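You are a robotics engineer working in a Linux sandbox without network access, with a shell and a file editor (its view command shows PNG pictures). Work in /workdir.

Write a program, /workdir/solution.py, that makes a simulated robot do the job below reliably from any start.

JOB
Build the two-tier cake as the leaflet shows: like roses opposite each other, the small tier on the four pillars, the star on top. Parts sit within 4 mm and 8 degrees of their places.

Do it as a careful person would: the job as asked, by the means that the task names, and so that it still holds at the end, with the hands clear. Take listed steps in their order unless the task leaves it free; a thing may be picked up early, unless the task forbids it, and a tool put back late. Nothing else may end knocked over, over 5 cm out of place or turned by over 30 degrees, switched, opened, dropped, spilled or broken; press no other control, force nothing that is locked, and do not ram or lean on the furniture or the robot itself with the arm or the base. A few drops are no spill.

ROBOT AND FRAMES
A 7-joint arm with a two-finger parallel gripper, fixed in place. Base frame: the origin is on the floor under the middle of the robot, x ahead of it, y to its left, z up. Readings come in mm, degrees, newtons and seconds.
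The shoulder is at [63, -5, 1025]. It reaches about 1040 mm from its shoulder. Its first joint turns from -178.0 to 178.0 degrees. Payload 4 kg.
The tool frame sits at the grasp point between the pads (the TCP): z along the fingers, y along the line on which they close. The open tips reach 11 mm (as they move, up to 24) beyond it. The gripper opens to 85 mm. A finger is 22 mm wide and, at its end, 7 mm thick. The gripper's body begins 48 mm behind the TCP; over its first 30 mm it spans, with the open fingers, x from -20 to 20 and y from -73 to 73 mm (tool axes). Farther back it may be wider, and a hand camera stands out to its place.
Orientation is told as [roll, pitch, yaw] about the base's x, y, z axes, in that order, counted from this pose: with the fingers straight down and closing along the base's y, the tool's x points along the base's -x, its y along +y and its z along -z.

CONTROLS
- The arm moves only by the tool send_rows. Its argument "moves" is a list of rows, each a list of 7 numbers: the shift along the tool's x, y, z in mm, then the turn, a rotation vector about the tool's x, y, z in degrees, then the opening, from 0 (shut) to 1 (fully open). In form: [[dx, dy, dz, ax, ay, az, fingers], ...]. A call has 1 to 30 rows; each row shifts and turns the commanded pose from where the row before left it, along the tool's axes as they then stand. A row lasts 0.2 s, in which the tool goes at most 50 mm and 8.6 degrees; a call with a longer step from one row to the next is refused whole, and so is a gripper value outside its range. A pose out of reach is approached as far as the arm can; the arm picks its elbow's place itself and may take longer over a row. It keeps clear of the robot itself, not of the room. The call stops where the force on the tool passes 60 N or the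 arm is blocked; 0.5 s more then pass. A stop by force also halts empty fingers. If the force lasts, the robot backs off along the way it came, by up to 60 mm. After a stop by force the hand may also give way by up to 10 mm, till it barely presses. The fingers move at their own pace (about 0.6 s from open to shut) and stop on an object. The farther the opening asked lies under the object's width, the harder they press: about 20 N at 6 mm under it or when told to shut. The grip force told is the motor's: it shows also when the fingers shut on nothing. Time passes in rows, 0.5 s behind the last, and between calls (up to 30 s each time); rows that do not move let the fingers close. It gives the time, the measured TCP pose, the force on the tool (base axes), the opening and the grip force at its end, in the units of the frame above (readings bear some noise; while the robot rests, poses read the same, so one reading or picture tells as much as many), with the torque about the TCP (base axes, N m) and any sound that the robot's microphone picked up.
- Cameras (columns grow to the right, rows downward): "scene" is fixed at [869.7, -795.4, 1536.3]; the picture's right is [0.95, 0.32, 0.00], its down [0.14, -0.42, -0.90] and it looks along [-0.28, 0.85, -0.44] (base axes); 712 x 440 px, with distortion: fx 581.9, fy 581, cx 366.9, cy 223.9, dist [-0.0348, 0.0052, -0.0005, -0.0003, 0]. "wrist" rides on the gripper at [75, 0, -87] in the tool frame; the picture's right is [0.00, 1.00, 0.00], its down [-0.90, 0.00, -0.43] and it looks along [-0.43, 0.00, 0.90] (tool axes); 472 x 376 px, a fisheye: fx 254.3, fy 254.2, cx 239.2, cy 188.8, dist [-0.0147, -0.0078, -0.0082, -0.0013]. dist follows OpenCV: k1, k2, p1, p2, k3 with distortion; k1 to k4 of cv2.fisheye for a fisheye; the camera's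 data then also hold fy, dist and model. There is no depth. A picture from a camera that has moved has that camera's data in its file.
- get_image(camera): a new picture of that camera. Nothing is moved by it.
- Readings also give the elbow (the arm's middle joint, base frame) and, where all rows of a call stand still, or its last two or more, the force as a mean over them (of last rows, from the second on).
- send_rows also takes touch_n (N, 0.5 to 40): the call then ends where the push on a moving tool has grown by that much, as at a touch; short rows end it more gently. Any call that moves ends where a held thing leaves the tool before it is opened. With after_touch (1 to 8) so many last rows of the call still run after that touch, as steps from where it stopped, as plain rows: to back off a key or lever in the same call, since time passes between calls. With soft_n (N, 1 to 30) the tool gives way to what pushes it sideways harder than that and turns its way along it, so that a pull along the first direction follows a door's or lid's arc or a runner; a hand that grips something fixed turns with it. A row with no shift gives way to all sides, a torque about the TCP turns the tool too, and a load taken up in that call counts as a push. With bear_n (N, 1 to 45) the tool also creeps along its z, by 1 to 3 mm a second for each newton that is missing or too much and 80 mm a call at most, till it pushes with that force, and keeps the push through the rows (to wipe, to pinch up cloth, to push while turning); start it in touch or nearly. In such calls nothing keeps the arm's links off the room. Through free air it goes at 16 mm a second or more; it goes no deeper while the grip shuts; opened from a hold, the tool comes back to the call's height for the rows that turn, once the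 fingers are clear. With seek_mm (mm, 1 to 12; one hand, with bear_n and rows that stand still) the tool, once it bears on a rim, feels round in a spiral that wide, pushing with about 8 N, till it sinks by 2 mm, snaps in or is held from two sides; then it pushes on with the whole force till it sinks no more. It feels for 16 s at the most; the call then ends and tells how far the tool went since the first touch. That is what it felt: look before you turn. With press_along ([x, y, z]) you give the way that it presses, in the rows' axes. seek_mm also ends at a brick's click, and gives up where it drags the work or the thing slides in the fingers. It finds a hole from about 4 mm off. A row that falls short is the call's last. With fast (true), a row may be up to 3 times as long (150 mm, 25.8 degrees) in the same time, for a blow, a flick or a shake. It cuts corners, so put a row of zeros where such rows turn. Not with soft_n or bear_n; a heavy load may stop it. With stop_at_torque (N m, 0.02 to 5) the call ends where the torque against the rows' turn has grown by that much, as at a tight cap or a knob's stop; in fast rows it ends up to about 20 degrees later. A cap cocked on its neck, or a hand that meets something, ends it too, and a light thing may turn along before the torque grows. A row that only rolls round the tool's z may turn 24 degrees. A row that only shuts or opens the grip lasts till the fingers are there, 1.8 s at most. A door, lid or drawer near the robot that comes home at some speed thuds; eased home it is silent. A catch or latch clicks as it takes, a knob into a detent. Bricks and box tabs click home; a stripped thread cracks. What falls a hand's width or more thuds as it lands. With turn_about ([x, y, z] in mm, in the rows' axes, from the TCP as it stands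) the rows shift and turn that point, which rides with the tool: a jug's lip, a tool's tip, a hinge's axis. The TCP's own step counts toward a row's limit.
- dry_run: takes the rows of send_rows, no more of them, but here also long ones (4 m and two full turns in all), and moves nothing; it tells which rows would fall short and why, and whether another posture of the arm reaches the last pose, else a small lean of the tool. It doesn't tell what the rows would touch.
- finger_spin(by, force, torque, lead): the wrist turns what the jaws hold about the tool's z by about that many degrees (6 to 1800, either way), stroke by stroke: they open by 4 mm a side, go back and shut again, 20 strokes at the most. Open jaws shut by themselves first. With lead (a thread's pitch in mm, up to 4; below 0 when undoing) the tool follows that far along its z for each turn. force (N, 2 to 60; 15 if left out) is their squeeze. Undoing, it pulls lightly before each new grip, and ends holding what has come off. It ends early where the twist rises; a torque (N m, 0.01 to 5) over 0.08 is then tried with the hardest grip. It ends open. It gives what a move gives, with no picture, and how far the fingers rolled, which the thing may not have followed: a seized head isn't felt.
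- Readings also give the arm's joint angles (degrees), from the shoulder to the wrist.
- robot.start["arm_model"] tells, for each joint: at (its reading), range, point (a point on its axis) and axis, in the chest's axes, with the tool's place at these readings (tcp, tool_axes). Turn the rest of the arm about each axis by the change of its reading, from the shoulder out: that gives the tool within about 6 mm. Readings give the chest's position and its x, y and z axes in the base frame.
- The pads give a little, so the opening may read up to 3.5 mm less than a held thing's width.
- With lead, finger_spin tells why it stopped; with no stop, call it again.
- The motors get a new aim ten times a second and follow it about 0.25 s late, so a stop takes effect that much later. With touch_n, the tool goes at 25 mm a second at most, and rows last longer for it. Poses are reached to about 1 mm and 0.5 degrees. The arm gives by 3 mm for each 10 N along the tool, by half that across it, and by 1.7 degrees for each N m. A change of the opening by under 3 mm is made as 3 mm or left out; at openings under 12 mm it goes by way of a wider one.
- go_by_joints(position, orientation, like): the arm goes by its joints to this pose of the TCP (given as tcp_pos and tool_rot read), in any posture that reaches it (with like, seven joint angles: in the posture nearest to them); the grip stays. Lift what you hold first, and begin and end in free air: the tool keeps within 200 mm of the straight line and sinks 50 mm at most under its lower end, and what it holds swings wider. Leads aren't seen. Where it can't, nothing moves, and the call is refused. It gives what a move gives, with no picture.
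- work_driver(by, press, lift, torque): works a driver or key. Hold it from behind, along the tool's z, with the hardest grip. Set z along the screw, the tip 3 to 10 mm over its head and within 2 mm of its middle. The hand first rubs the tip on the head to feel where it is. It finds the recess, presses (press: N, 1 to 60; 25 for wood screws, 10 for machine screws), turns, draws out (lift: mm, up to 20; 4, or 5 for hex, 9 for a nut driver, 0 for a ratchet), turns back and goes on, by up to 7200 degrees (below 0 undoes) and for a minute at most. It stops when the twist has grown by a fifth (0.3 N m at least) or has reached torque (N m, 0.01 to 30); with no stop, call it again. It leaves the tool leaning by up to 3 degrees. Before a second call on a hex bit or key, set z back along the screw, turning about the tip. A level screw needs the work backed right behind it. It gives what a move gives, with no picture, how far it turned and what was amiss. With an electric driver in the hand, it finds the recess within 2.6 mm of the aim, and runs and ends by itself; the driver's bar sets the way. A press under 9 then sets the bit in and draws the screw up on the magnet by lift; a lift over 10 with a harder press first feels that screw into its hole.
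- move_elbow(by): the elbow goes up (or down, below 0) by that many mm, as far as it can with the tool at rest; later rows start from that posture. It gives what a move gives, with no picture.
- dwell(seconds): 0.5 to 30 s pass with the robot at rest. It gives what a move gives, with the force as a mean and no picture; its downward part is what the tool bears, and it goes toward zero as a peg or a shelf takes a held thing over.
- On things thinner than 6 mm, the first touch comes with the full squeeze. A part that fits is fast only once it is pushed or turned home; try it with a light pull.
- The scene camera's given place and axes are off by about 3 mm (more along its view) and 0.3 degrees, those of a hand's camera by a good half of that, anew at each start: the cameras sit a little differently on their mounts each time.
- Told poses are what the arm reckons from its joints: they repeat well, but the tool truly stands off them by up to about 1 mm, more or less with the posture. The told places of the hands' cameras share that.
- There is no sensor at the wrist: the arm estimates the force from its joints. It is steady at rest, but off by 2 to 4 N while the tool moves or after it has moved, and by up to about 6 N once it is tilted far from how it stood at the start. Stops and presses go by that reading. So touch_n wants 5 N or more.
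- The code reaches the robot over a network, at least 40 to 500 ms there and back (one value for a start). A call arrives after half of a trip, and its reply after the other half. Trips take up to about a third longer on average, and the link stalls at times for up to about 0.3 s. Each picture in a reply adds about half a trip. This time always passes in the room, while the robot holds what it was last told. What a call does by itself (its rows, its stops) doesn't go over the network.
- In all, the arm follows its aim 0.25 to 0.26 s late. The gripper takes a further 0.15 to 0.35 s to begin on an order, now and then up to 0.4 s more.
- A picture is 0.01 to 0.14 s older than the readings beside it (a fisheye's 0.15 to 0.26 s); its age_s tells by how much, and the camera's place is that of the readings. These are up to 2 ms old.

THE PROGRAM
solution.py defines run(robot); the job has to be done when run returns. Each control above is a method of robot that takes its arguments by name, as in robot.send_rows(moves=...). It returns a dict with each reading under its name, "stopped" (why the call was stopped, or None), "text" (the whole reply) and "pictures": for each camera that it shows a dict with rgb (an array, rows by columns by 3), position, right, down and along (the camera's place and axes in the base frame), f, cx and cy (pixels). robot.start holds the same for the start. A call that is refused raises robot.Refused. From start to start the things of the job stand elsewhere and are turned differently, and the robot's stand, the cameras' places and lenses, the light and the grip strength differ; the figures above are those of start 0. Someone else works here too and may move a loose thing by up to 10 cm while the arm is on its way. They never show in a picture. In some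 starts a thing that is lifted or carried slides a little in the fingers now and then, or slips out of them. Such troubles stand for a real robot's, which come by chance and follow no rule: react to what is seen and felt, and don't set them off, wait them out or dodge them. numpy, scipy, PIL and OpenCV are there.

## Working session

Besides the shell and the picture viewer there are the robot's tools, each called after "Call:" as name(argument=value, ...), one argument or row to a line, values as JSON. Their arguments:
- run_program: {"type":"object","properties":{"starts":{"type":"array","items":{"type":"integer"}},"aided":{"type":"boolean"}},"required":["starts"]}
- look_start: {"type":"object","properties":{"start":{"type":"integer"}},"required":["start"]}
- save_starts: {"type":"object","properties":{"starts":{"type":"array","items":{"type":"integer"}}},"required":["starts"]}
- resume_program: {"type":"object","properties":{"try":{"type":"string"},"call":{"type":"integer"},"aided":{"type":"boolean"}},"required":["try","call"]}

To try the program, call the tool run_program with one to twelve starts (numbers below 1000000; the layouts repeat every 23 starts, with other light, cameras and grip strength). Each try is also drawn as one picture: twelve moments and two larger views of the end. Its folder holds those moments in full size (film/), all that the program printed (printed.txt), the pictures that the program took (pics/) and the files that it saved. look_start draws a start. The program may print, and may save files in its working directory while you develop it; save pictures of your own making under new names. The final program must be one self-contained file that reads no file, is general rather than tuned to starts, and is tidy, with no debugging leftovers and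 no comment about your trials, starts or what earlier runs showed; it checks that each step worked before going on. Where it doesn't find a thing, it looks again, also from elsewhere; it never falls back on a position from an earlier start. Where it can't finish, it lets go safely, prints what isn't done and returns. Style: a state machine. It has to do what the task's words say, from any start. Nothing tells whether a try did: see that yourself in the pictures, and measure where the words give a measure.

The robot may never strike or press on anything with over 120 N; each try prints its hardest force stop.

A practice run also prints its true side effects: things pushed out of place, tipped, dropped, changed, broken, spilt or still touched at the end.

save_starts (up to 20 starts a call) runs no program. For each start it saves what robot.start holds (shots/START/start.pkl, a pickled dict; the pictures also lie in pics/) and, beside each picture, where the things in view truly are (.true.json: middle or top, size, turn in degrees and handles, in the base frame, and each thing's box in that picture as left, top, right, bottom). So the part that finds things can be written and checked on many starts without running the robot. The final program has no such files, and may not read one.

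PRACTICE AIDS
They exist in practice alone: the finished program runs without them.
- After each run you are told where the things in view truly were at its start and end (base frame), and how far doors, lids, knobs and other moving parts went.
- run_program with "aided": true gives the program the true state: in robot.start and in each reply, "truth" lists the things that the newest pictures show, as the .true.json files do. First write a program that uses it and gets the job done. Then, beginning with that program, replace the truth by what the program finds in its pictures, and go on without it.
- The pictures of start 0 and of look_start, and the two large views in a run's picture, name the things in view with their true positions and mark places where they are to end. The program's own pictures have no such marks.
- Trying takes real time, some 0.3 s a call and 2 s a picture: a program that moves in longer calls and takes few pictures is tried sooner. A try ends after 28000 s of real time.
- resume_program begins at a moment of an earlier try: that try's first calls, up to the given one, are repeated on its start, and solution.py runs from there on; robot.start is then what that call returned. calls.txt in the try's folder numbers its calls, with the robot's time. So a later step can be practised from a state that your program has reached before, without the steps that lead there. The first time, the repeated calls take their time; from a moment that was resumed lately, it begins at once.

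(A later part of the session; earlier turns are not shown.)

```bash
cd /workdir; ls; wc src/*.py; cat src/a_head.py src/b_cam.py src/c_model.py src/d_arm.py
```

```text
__pycache__
cal.pkl
camlib.py
dev
ed.py
explib.py
fake.py
kin0.py
lib.py
mk.sh
mont.py
mv.py
o1.txt
o2.txt
offline.py
pics
runs
shots
solution.py
src
src_034
src_035
src_042
start0
sv.py
t1.py
t10.py
t11.py
t12.py
t13.py
t14.py
t15.py
t16.py
t17.py
t2.py
t20.py
t21.py
t22.py
t23.py
t24.py
t25.py
t26.py
t27.py
t28.py
t29.py
t3.py
t30.py
t31.py
t32.py
t33.py
t34.py
t35.py
t4.py
t40.py
t41.py
t42.py
t43.py
t44.py
t45.py
t46.py
t5.py
t6.py
t7.py
t8.py
t9.py
tools_view.py
tr.py
v
   182    774   6235 src/a_head.py
    82    365   3864 src/b_cam.py
   206   1323  10466 src/c_model.py
   116    498   5441 src/d_arm.py
   261   1510  12501 src/e_see.py
   363   2333  18547 src/f_parts.py
   535   3719  29944 src/g_plan.py
   705   3799  36534 src/h_job.py
     4      3     39 src/z_run.py
  2454  14324 123571 total
"""Builds the two-tier cake of the leaflet: roses, pillars, small tier, star.

Lengths are in mm, angles in degrees, places in the robot's base frame unless noted.
"""
import enum
import functools
import itertools
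from collections import namedtuple

import cv2
import numpy as np
from scipy import ndimage
from scipy.optimize import least_squares
from scipy.spatial.transform import Rotation

# --------------------------------------------------------------------------------------
# Dimensions of the kit and of the hand
# --------------------------------------------------------------------------------------
COUNTER_HEIGHT = 850.0          # nominal; measured anew from the large tier
CAKE_HEIGHT, CAKE_RADIUS, BOARD_RADIUS = 82.0, 101.0, 125.0
ROSE_HOLES = [(78.0, 0), (0, 78.0), (-78.0, 0), (0, -78.0)]
PILLAR_HOLES = [(46.7, 46.7), (-46.7, 46.7), (-46.7, -46.7), (46.7, -46.7)]
ROSE_HOLE, PILLAR_HOLE, PLATE_HOLE, STAR_HOLE = 6.9, 12.1, 10.3, 7.5    # diameters

# The bench frame has its origin on the counter under the star's socket in the rack,
# x along the rack, away from the cakes, and y towards the wall.
RACK_HEIGHT, SOCKET_DEPTH = 30.0, 25.0
RACK_OUTLINE = (-130.0, 130.0, -82.0, 21.0)
RACK_ROSE_SOCKETS = [(-90.0, -60.0), (-30.0, -60.0), (30.0, -60.0), (90.0, -60.0)]
RACK_PILLAR_SOCKETS = [(-112.0, 0), (-60.0, 0), (60.0, 0), (112.0, 0)]
COUNTER_FRONT, COUNTER_END = -124.0, -665.0
SEARCH_SPOTS = [(150, -50), (20, -50), (-110, -50), (-110, 80), (20, 80), (150, 80), (150, 210),
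                (20, 210), (-110, 210), (-240, 100), (-240, -30), (-370, -30), (-370, 100)]
LEAFLET_WIDTH, LEAFLET_LENGTH, LEAFLET_LEAN = 420.0, 303.0, 29.0

# A part's own origin is the point by which it is gripped; its axis runs to its tip.
ROSE_TIP, ROSE_BASE, ROSE_MIDDLE, ROSE_TOP, ROSE_RADIUS = 40.0, 9.5, 1.5, -9.0, 13.0
PILLAR_TIP, PILLAR_BASE, PILLAR_CAP, PILLAR_TOP, PILLAR_RADIUS = 106.0, 36.0, -12.0, -24.0, 11.0
STAR_TIP, STAR_RADIUS, STAR_NOTCH, STAR_THICKNESS = 72.0, 26.0, 11.0, 6.0
PLATE_RADIUS, PLATE_THICKNESS, STAND_HEIGHT, STAND_RADIUS = 82.0, 4.0, 45.0, 36.0
TIER_RADIUS, TIER_HEIGHT = 50.0, 52.0

FULL_OPENING, FINGER_WIDTH = 85.0, 22.0
SPARE_OPENING = 11.0            # how much wider than a part the fingers come and go
APPROACH, HOVER = 45.0, 20.0    # the last straight way to a part; a tip's height over its hole
MAST, MAST_RADIUS, LINK_RADIUS = np.array([-61.0, 174.0]), 30.0, 52.0    # on the robot's stand

X, Y, Z = np.eye(3)
FINGERS_DOWN = np.diag([-1.0, 1.0, -1.0])


class Trouble(Exception):
    """A step did not work; the state machine decides how to go on."""


# --------------------------------------------------------------------------------------
# Geometry
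# --------------------------------------------------------------------------------------
def unit(v):
    v = np.asarray(v, float)
    return v / np.maximum(np.linalg.norm(v, axis=-1, keepdims=True), 1e-9)


def length(v):
    return np.linalg.norm(v, axis=-1)


def dot(a, b):
    return np.sum(a * b, axis=-1)


def sin(angle):
    return np.sin(np.radians(angle))


def cos(angle):
    return np.cos(np.radians(angle))


def angle_between(a, b):
    return np.degrees(np.arccos(np.clip(dot(unit(a), unit(b)), -1, 1)))


def heading(angle):
    """The level direction at that angle from the base's x."""
    return np.stack([cos(angle), sin(angle), np.zeros_like(angle, float)], -1)


def bearing(v):
    return np.degrees(np.arctan2(v[..., 1], v[..., 0]))


def wrap(angle, period=360.0):
    return (angle + period / 2) % period - period / 2


def turn(axis, angle):
    return Rotation.from_rotvec(unit(axis) * np.asarray(angle, float)[..., None],
                                degrees=True).as_matrix()


def axes(z, x):
    """The rotation with that z axis whose x axis is nearest to x."""
    z = unit(z)
    x = unit(x - z * dot(x, z)[..., None])
    z = np.broadcast_to(z, x.shape)
    return np.stack([x, np.cross(z, x), z], -1)


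def tilting(start, end):
    """The shortest rotation that takes the direction start to end."""
    return turn(np.cross(start, end) + 1e-9 * X, angle_between(start, end))


def to_segment(point, start, end):
    share = np.clip(dot(point - start, end - start) / (dot(end - start, end - start) + 1e-9), 0, 1)
    return length(start + share[..., None] * (end - start) - point)


def ring(radius, count=24):
    return radius * heading(np.arange(count) * 360.0 / count)


def flat(points):
    """Points of a plane as points in space."""
    return np.pad(np.asarray(points, float), ((0, 0), (0, 1)))


class Pose(namedtuple("Pose", "p R")):
    """A place and a rotation."""

    def apply(self, points):
        return np.asarray(points, float) @ self.R.T + self.p

    def local(self, points):
        return (np.asarray(points, float) - self.p) @ self.R

    def times(self, other):
        return Pose(self.apply(other.p), self.R @ other.R)

    def inverse(self):
        return Pose(-self.p @ self.R, self.R.T)

    def shifted(self, by):
        return Pose(self.p + by, self.R)

    def turned(self, axis, angle, about):
        rotation = turn(axis, angle)
        return Pose(about + rotation @ (self.p - about), rotation @ self.R)

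    def gap(self, other):
        """Distance and angle to another pose."""
        angle = Rotation.from_matrix(self.R.T @ other.R).magnitude()
        return length(other.p - self.p), np.degrees(angle)

    @property
    def yaw(self):
        return bearing(self.R[:, 0])

    @property
    def axis(self):
        return self.R[:, 2]


def level_pose(x, y, z, yaw):
    return Pose(np.array([x, y, z], float), turn(Z, yaw))


def stacked(poses):
    return np.array([pose.p for pose in poses]), np.array([pose.R for pose in poses])


def line(start, goal, step=8.0, swing=4.0):
    """Poses along the straight way from start (left out) to goal."""
    distance, angle = start.gap(goal)
    count = int(max(1, np.ceil(distance / step), np.ceil(angle / swing)))
    shares = np.arange(1, count + 1)[:, None] / count
    whole = Rotation.from_matrix(start.R.T @ goal.R).as_rotvec()
    rotations = start.R @ Rotation.from_rotvec(shares * whole).as_matrix()
    return [Pose(p, R) for p, R in zip(start.p + shares * (goal.p - start.p), rotations)]


# --------------------------------------------------------------------------------------
# The wrist camera
# --------------------------------------------------------------------------------------
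class View:
    """A fisheye picture. mount is the shared, calibrated error of the camera's seat."""

    def __init__(self, picture, tool, opening, mount):
        self.rgb = np.asarray(picture["rgb"], np.float32)
        self.tool, self.opening, self.mount = tool, opening, mount
        left, _, right = np.linalg.svd(
            np.column_stack([picture["right"], picture["down"], picture["along"]]))
        self.told = Pose(np.array(picture["position"], float), left @ right)
        self.focal = np.array([picture["f"], picture["fy"]], float)
        self.centre = np.array([picture["cx"], picture["cy"]], float)
        self.lens = np.r_[np.asarray(picture["dist"], float)[::-1], 1.0]
        self.tints = {}

    @property
    def pose(self):
        error = Rotation.from_rotvec(self.mount[3:], degrees=True).as_matrix()
        return self.told.times(Pose(self.mount[:3], error))

    @property
    def eye(self):
        return self.told.apply(self.mount[:3])

    def project(self, points):
        q = self.pose.local(points)
        off_axis = np.maximum(np.hypot(q[..., 0], q[..., 1]), 1e-9)
        angle = np.arctan2(off_axis, q[..., 2])
        bent = angle * np.polyval(self.lens, np.minimum(angle, 1.2) ** 2)
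        return q[..., :2] * (bent / off_axis)[..., None] * self.focal + self.centre

    def ray(self, pixels):
        offset = (np.asarray(pixels, float) - self.centre) / self.focal
        bent = angle = np.maximum(length(offset), 1e-9)
        for _ in range(10):
            angle = bent / np.polyval(self.lens, np.minimum(angle, 1.2) ** 2)
        return np.concatenate([offset * (np.sin(angle) / bent)[..., None],
                               np.cos(angle)[..., None]], -1) @ self.pose.R.T

    def on_plane(self, pixels, point, normal=Z):
        rays = self.ray(pixels)
        return self.eye + rays * (dot(point - self.eye, normal) / dot(rays, normal))[..., None]

    def sample(self, image, points):
        """The image's values where these points show."""
        pixels = self.project(points).astype(np.float32)
        rows = np.resize(pixels, (-(-pixels.size // 2048), 1024, 2))
        values = cv2.remap(image, rows, None, cv2.INTER_LINEAR)
        values = values.reshape((-1,) + image.shape[2:])[:pixels.size // 2]
        return values.reshape(pixels.shape[:-1] + image.shape[2:])

    @property
    def unhidden(self):
        """1 where the picture shows the room, 0 on the hand and beyond the lens's rim."""
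        if not hasattr(self, "_unhidden"):
            mask = np.zeros(self.rgb.shape[:2], np.float32)
            cv2.circle(mask, tuple(int(c) for c in self.centre), int(0.99 * self.focal[0]), 1.0, -1)
            mask[:2] = mask[-2:] = mask[:, :2] = mask[:, -2:] = 0
            for corners in finger_solids(self.opening):
                pixels = self.project(self.tool.apply(corners)).round().astype(np.int32)
                cv2.fillConvexPoly(mask, cv2.convexHull(pixels), 0.0)
            self._unhidden = cv2.erode(mask, np.ones((3, 3), np.uint8))
        return self._unhidden

    def sees(self, points):
        return self.sample(self.unhidden, points) > 0.99

    def scale(self, point):
        """Pixels for each mm at that point."""
        return self.focal[0] / length(point - self.eye)


def intersect(eyes, rays):
    """The point nearest to all rays, and its largest distance from one."""
    eyes, rays = np.asarray(eyes), np.asarray(rays)
    across = np.eye(3) - rays[:, :, None] * rays[:, None, :]
    point = np.linalg.lstsq(across.sum(0), np.einsum("nij,nj->i", across, eyes), rcond=None)[0]
    return point, length(np.einsum("nij,nj->ni", across, point - eyes)).max()


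# --------------------------------------------------------------------------------------
# Shapes of the hand and of the obstacles
# --------------------------------------------------------------------------------------
def finger_tip(opening):
    """How far the fingertips reach beyond the TCP."""
    return np.sqrt(57.0 ** 2 - (opening / 2 - 5.5) ** 2) - 32.0


def finger_sections(opening):
    """The links of the finger at +y: (half width along x, outline in y and z)."""
    pad, tip = opening / 2, finger_tip(opening)
    elbow = (np.interp(opening, [0, 40, 85], [63, 68, 73]),
             np.interp(opening, [0, 40, 85], [-59, -75, -90]))
    return [
        (11.0, [(pad, tip), (pad + 7, tip), (pad + 7, tip - 38), (pad, tip - 38)]),
        (8.5, [(pad + 7, tip - 7), (pad + 13.5, tip - 7), (pad + 13.5, tip - 38),
               (pad + 7, tip - 38)]),
        (15.0, [(pad + 2, tip - 38), (pad + 14, tip - 37), (pad + 32, tip - 45),
                (pad + 33, tip - 56), (pad + 2, tip - 56)]),
        (19.5, [(pad + 2, tip - 56), (pad + 35, tip - 55), (elbow[0], elbow[1] + 4),
                (elbow[0] - 2, elbow[1] - 8), (30, -95), (8, -85)]),
    ]


def finger_solids(opening):
    """The corners of the convex pieces of both fingers and the palm, in the tool frame."""
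    solids = [np.array(list(itertools.product((-12, 12), (-30, 30), (-48, -90))), float)]
    for (half, outline), side in itertools.product(finger_sections(opening), (-1, 1)):
        solids.append(np.array([(x, side * y, z) for x in (-half, half) for y, z in outline]))
    return solids


@functools.lru_cache(maxsize=64)
def hand_spheres(opening):
    """Rows of x, y, z and radius that cover the hand, its cameras and the last link."""
    spheres = []
    for (half, outline), side in itertools.product(finger_sections(opening), (-1, 1)):
        for a, b in zip(outline, outline[1:] + outline[:1]):
            count = int(np.ceil(length(np.subtract(b, a)) / (9 if half < 12 else 14)))
            spheres += [(x, side * y, z, 0) for y, z in np.linspace(a, b, count, endpoint=False)
                        for x in (-half, 0, half)]
    spheres += [(0, y, -68, 21) for y in (-20, 0, 20)]
    spheres += [(0, 0, z, 39) for z in range(-105, -170, -16)]
    spheres += [(0, 0, z, 47) for z in range(-190, -330, -24)]
    spheres += [(x, y, z, 1) for x in (-56, -43, -30) for y in (-17, 0, 17)
                for z in (-80, -93, -106, -120)]
    spheres += [(80, y, -100, 21) for y in (-8, 8)] + [(52, 0, -118, 14)]
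    spheres += [(x, y, -150, 20) for x in (45, 62) for y in (-30, -10, 10, 30)]
    return np.array(spheres, float)


class Box:
    def __init__(self, frame, xs, ys, zs):
        spans = np.array([xs, ys, zs], float)
        self.frame = Pose(frame.apply(spans.mean(1)), frame.R)
        self.half = np.abs(spans[:, 1] - spans[:, 0]) / 2

    def distance(self, points):
        beyond = np.abs(self.frame.local(points)) - self.half
        return length(np.maximum(beyond, 0)) + np.minimum(beyond.max(-1), 0)


class Cylinder:
    def __init__(self, point, axis, radius, start, end):
        self.middle = point + axis * (start + end) / 2
        self.axis, self.radius, self.half = axis, radius, abs(end - start) / 2

    def distance(self, points):
        offset = points - self.middle
        along = offset @ self.axis
        out = np.sqrt(np.maximum(dot(offset, offset) - along ** 2, 0)) - self.radius
        up = np.abs(along) - self.half
        return np.hypot(np.maximum(out, 0), np.maximum(up, 0)) + np.minimum(np.maximum(out, up), 0)

    def edges(self, eye):
        """Points on the rims and flanks of a cylinder along z, and the way each edge runs."""
        offset = eye - self.middle
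        half = np.degrees(np.arccos(min(self.radius / length(offset[:2]), 1.0)))
        for side in (-1, 1):
            flank = self.middle + self.radius * heading(bearing(offset) + side * half)
            for height in np.arange(1 - self.half, self.half, 1.5):
                yield flank + height * Z, Z
            for spoke in ring(self.radius, int(1.5 * self.radius)):
                yield self.middle + spoke + side * self.half * Z, unit(np.cross(Z, spoke))


class FlatStar:
    """Five points about the origin in the x-z plane, one of them towards -z."""

    CORNERS = np.array([radius * turn(Y, 36.0 * index) @ -Z
                        for index, radius in enumerate([STAR_RADIUS, STAR_NOTCH] * 5)])

    def distance(self, points):
        angle = np.abs(wrap(np.degrees(np.arctan2(points[..., 0], -points[..., 2])), 72.0))
        folded = length(points[..., ::2])[..., None] * heading(angle)
        normal = unit(np.cross(STAR_NOTCH * heading(np.float64(36)) - STAR_RADIUS * X, Z))
        return np.maximum((folded - STAR_RADIUS * X) @ normal,
                          np.abs(points[..., 1]) - STAR_THICKNESS / 2)

    def edges(self, _eye):
        for corner, following in zip(self.CORNERS, np.roll(self.CORNERS, 1, axis=0)):
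            for across in np.linspace(-0.4, 0.4, 9) * STAR_THICKNESS:
                yield corner + across * Y, Y
            for side, share in itertools.product((-0.5, 0.5), np.linspace(0.1, 0.9, 7)):
                yield (corner + share * (following - corner) + side * STAR_THICKNESS * Y,
                       unit(following - corner))


def clearance(solids, places, rotations, spheres):
    """For each tool pose, the least gap between the spheres and the solids."""
    points = spheres[:, :3] @ np.swapaxes(rotations, 1, 2) + places[:, None]
    reach = (length(spheres[:, :3]) + spheres[:, 3]).max()
    least = np.full(len(places), 100.0)
    for solid in solids:
        near = (solid.distance(places) < reach + least) & (least > -5)
        if near.any():
            gaps = (solid.distance(points[near]) - spheres[:, 3]).min(1)
            least[near] = np.minimum(least[near], gaps)
    return least


# --------------------------------------------------------------------------------------
# The arm's reach
# --------------------------------------------------------------------------------------
class Kinematics:
    """The arm as ball joint, hinge and ball joint, passing in front of the mast or behind it.

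    The elbow swivels up to that far from its top; the joints keep spare degrees from their ends."""

    FLANGE = np.diag([-1.0, -1.0, 1.0])

    def __init__(self, start, swivel=45.0, spare=4.0, behind=False):
        model = start["arm_model"]
        points = np.array(model["point"], float) + start["chest position"]
        self.shoulder = np.array([points[0, 0], points[0, 1], points[1, 2]])
        self.upper, self.fore = length(points[3] - points[1]), length(points[5] - points[3])
        self.hand = length(np.add(model["tcp"], start["chest position"]) - points[5])
        self.limit = np.array(model["range"], float)[:, 1] - [0, 0, 0, 0, 6, 0, 3]
        self.swivels = np.arange(-swivel, swivel + 1, 15.0 if spare else 6.0)
        self.spare, self.behind = spare, behind

    def postures(self, places, rotations):
        """For each pose and swivel: the joint angles, and the room left at each of the limits."""
        wrist = (places - self.hand * rotations[:, :, 2])[:, None]
        span = length(wrist - self.shoulder)[..., None]
        along = (wrist - self.shoulder) / span
        up = unit(Z - along * along[..., 2:])
        near = np.clip((self.upper ** 2 + span ** 2 - self.fore ** 2) / (2 * self.upper * span),
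                       -1, 1)
        swivel = self.swivels[None, :, None]
        upper = near * along + np.sqrt(1 - near ** 2) * (
            cos(swivel) * up + sin(swivel) * np.cross(along, up))
        elbow = self.shoulder + self.upper * upper
        fore = unit(wrist - elbow)
        hinge = unit(np.cross(upper, fore))
        frame = np.stack([np.cross(hinge, fore), hinge, fore], -1)
        m = np.swapaxes(frame, -1, -2) @ (rotations @ self.FLANGE)[:, None]

        forward = np.where(self.behind | (dot(np.cross(Z, upper), hinge) > -1e-9), 1, -1)
        q1 = bearing(upper * forward[..., None])
        side = heading(q1 + 90)
        joints = np.stack([
            q1, angle_between(upper, Z) * forward,
            -np.degrees(np.arctan2(dot(np.cross(side, hinge), upper), dot(side, hinge))),
            angle_between(upper, fore), -bearing(m[..., :2, 2]),
            np.degrees(np.arccos(np.clip(m[..., 2, 2], -1, 1))),
            -np.degrees(np.arctan2(m[..., 2, 1], -m[..., 2, 0]))], -1)

        chain = np.array(np.broadcast_arrays(
            self.shoulder, elbow, wrist, wrist + 0.6 * (places[:, None] - wrist)))[..., :2]
        winding = wrap(np.diff(bearing(chain - MAST), axis=0)).sum(0)
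        from_mast = to_segment(MAST, chain[:-1], chain[1:]).min(0) - MAST_RADIUS - LINK_RADIUS
        from_base = to_segment(self.shoulder[:2], chain[2], chain[3]) - 2 * LINK_RADIUS
        from_mast = np.where((winding < -60) == self.behind, from_mast, -150 - from_mast)
        if self.behind:
            joints[..., 0] %= 360
        return joints, np.concatenate([self.limit - np.abs(joints), np.stack([
            joints[..., 3] - 10, joints[..., 5] - 8, from_mast / 3, from_base / 3], -1)], -1) - self.spare

    def solve(self, places, rotations):
        """Joint angles for each pose, and their strain: about 0 at ease, inf out of reach."""
        joints, room = self.postures(places, rotations)
        strain = np.exp(-np.maximum(room, 0) / 8).sum(-1) + (self.swivels / 45) ** 2
        strain[room.min(-1) < 0] = np.inf
        best, rows = strain.argmin(1), np.arange(len(places))
        return joints[rows, best], strain[rows, best]

    def strain(self, poses):
        return self.solve(*stacked(poses))[1]

    def margins(self, places, rotations):
        """For each pose, the room left at the nearest limit; below 0 it is out of reach."""
        return self.postures(places, rotations)[1].min(-1).max(-1)

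    def tools(self, joints):
        """The tool's places and rotations at these joint angles."""
        places, rotations = self.shoulder, np.eye(3)
        for axis, angles, link in zip((Z, Y, -Z, Y, -Z, Y, -Z), np.transpose(joints),
                                      (0, self.upper, 0, self.fore, 0, self.hand, 0)):
            rotations = rotations @ turn(axis, angles)
            places = places + link * rotations[..., 2]
        return places, rotations @ self.FLANGE

    def outward(self, point):
        return unit((point - self.shoulder) * [1, 1, 0])

# --------------------------------------------------------------------------------------
# Moving the arm
# --------------------------------------------------------------------------------------
class Arm:
    """The robot in absolute poses: pose is the measured one, aim the commanded one."""

    def __init__(self, robot):
        self.robot = robot
        self.kinematics = Kinematics(robot.start)
        self.mount = np.zeros(6)
        self.read(robot.start)
        self.aim = self.pose
        self.asked = min(self.opening, FULL_OPENING)
        self.camera = self.pose.inverse().times(
            View(robot.start["pictures"]["wrist"], self.pose, self.opening, self.mount).told)

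    def read(self, reply):
        rotation = Rotation.from_euler("xyz", reply["tool_rot"], degrees=True).as_matrix()
        self.pose = Pose(np.array(reply["tcp_pos"], float), rotation @ FINGERS_DOWN)
        self.opening, self.squeeze = reply["grip_width"], reply["grip_force"]
        self.force = np.array(reply["ft_force"], float)
        self.joints = np.array(reply["joint angles"], float)
        self.stopped = reply.get("stopped")

    def rows(self, path):
        result = []
        for before, after in zip([self.aim] + path, path):
            step = before.inverse().times(after)
            swing = Rotation.from_matrix(step.R).as_rotvec(degrees=True)
            result.append([float(v) for v in (*step.p, *swing, self.asked / FULL_OPENING)])
        return result

    def follow(self, path, **guard):
        """Goes through the poses, a row each. False if the arm was stopped or fell short."""
        path = path + path[-1:]
        for first in range(0, len(path), 30):
            piece = path[first:first + 30]
            self.read(self.robot.send_rows(moves=self.rows(piece), **guard))
            self.aim = piece[-1]
            distance, angle = self.pose.gap(self.aim)
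            if self.stopped or distance > 6 or angle > 3:
                self.aim = self.pose
                return False
        return True

    def straight(self, goal, step=20.0, swing=6.0, **guard):
        return self.follow(line(self.aim, goal, step, swing), **guard)

    def feel(self, path, force):
        """Follows the path slowly. False if the tool bears on something before it is through."""
        unloaded = self.force
        for _ in range(6):
            if self.follow(path, touch_n=force):
                return True
            path = path[np.argmin([length(pose.p - self.aim.p) for pose in path]) + 1:]
            if not path or length(path[-1].p - self.aim.p) < 2.5:
                return True
            if ("held thing left" in (self.stopped or "")
                    or (unloaded - self.force) @ unit(path[0].p - self.aim.p) > 0.6 * force + 2):
                break
        return False

    def glide(self, path, step=45.0, swing=8.0):
        """Follows a finely sampled path with a soft start and end."""
        gaps = np.array([a.gap(b) for a, b in zip([self.aim] + path, path)])
        effort = np.r_[0, np.cumsum(np.maximum(gaps[:, 0] / step, gaps[:, 1] / swing) + 1e-6)]
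        count = int(np.ceil(effort[-1])) + 3
        speeds = np.minimum(np.minimum(np.arange(1, count + 1), np.arange(count, 0, -1)) / 3, 1)
        poses, result = [self.aim] + path, []
        for mark in np.interp(np.cumsum(speeds) / speeds.sum() * effort[-1], effort,
                              np.arange(len(poses))):
            index = min(int(mark), len(path) - 1)
            step_between = poses[index].inverse().times(poses[index + 1])
            share = mark - index
            swing_between = Rotation.from_matrix(step_between.R).as_rotvec()
            result.append(poses[index].times(Pose(
                share * step_between.p, Rotation.from_rotvec(share * swing_between).as_matrix())))
        return self.follow(result)

    def reaches(self, path):
        """Asks the robot whether it can follow the path from its present posture."""
        picks = np.unique(np.linspace(0, len(path) - 1, min(len(path), 28)).round().astype(int))
        reply = self.robot.dry_run(moves=self.rows([path[i] for i in picks]))
        return "fall short" not in reply["text"]

    def jump(self, goal, like):
        """Changes the posture; for free air only."""
        orientation = Rotation.from_matrix(goal.R @ FINGERS_DOWN).as_euler("xyz", degrees=True)
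        try:
            self.read(self.robot.go_by_joints(position=goal.p.tolist(), like=[float(v) for v in like],
                                              orientation=orientation.tolist()))
        except self.robot.Refused:
            return False
        arrived = not self.stopped and self.pose.gap(goal)[0] < 6
        self.aim = goal if arrived else self.pose
        return arrived

    def hop(self, joints):
        return self.jump(Pose(*self.kinematics.tools(joints)), joints)

    def grip(self, opening):
        self.asked = float(np.clip(opening, 0, FULL_OPENING))
        self.read(self.robot.send_rows(moves=self.rows([self.aim])))

    def rest(self):
        self.read(self.robot.dwell(seconds=0.5))

    def look(self):
        """A picture from the wrist, once the arm has come to rest."""
        self.rest()
        picture = self.robot.get_image(camera="wrist")["pictures"]["wrist"]
        view = View(picture, self.pose, self.opening, self.mount)
        view.tool = view.told.times(self.camera.inverse())
        return view
```

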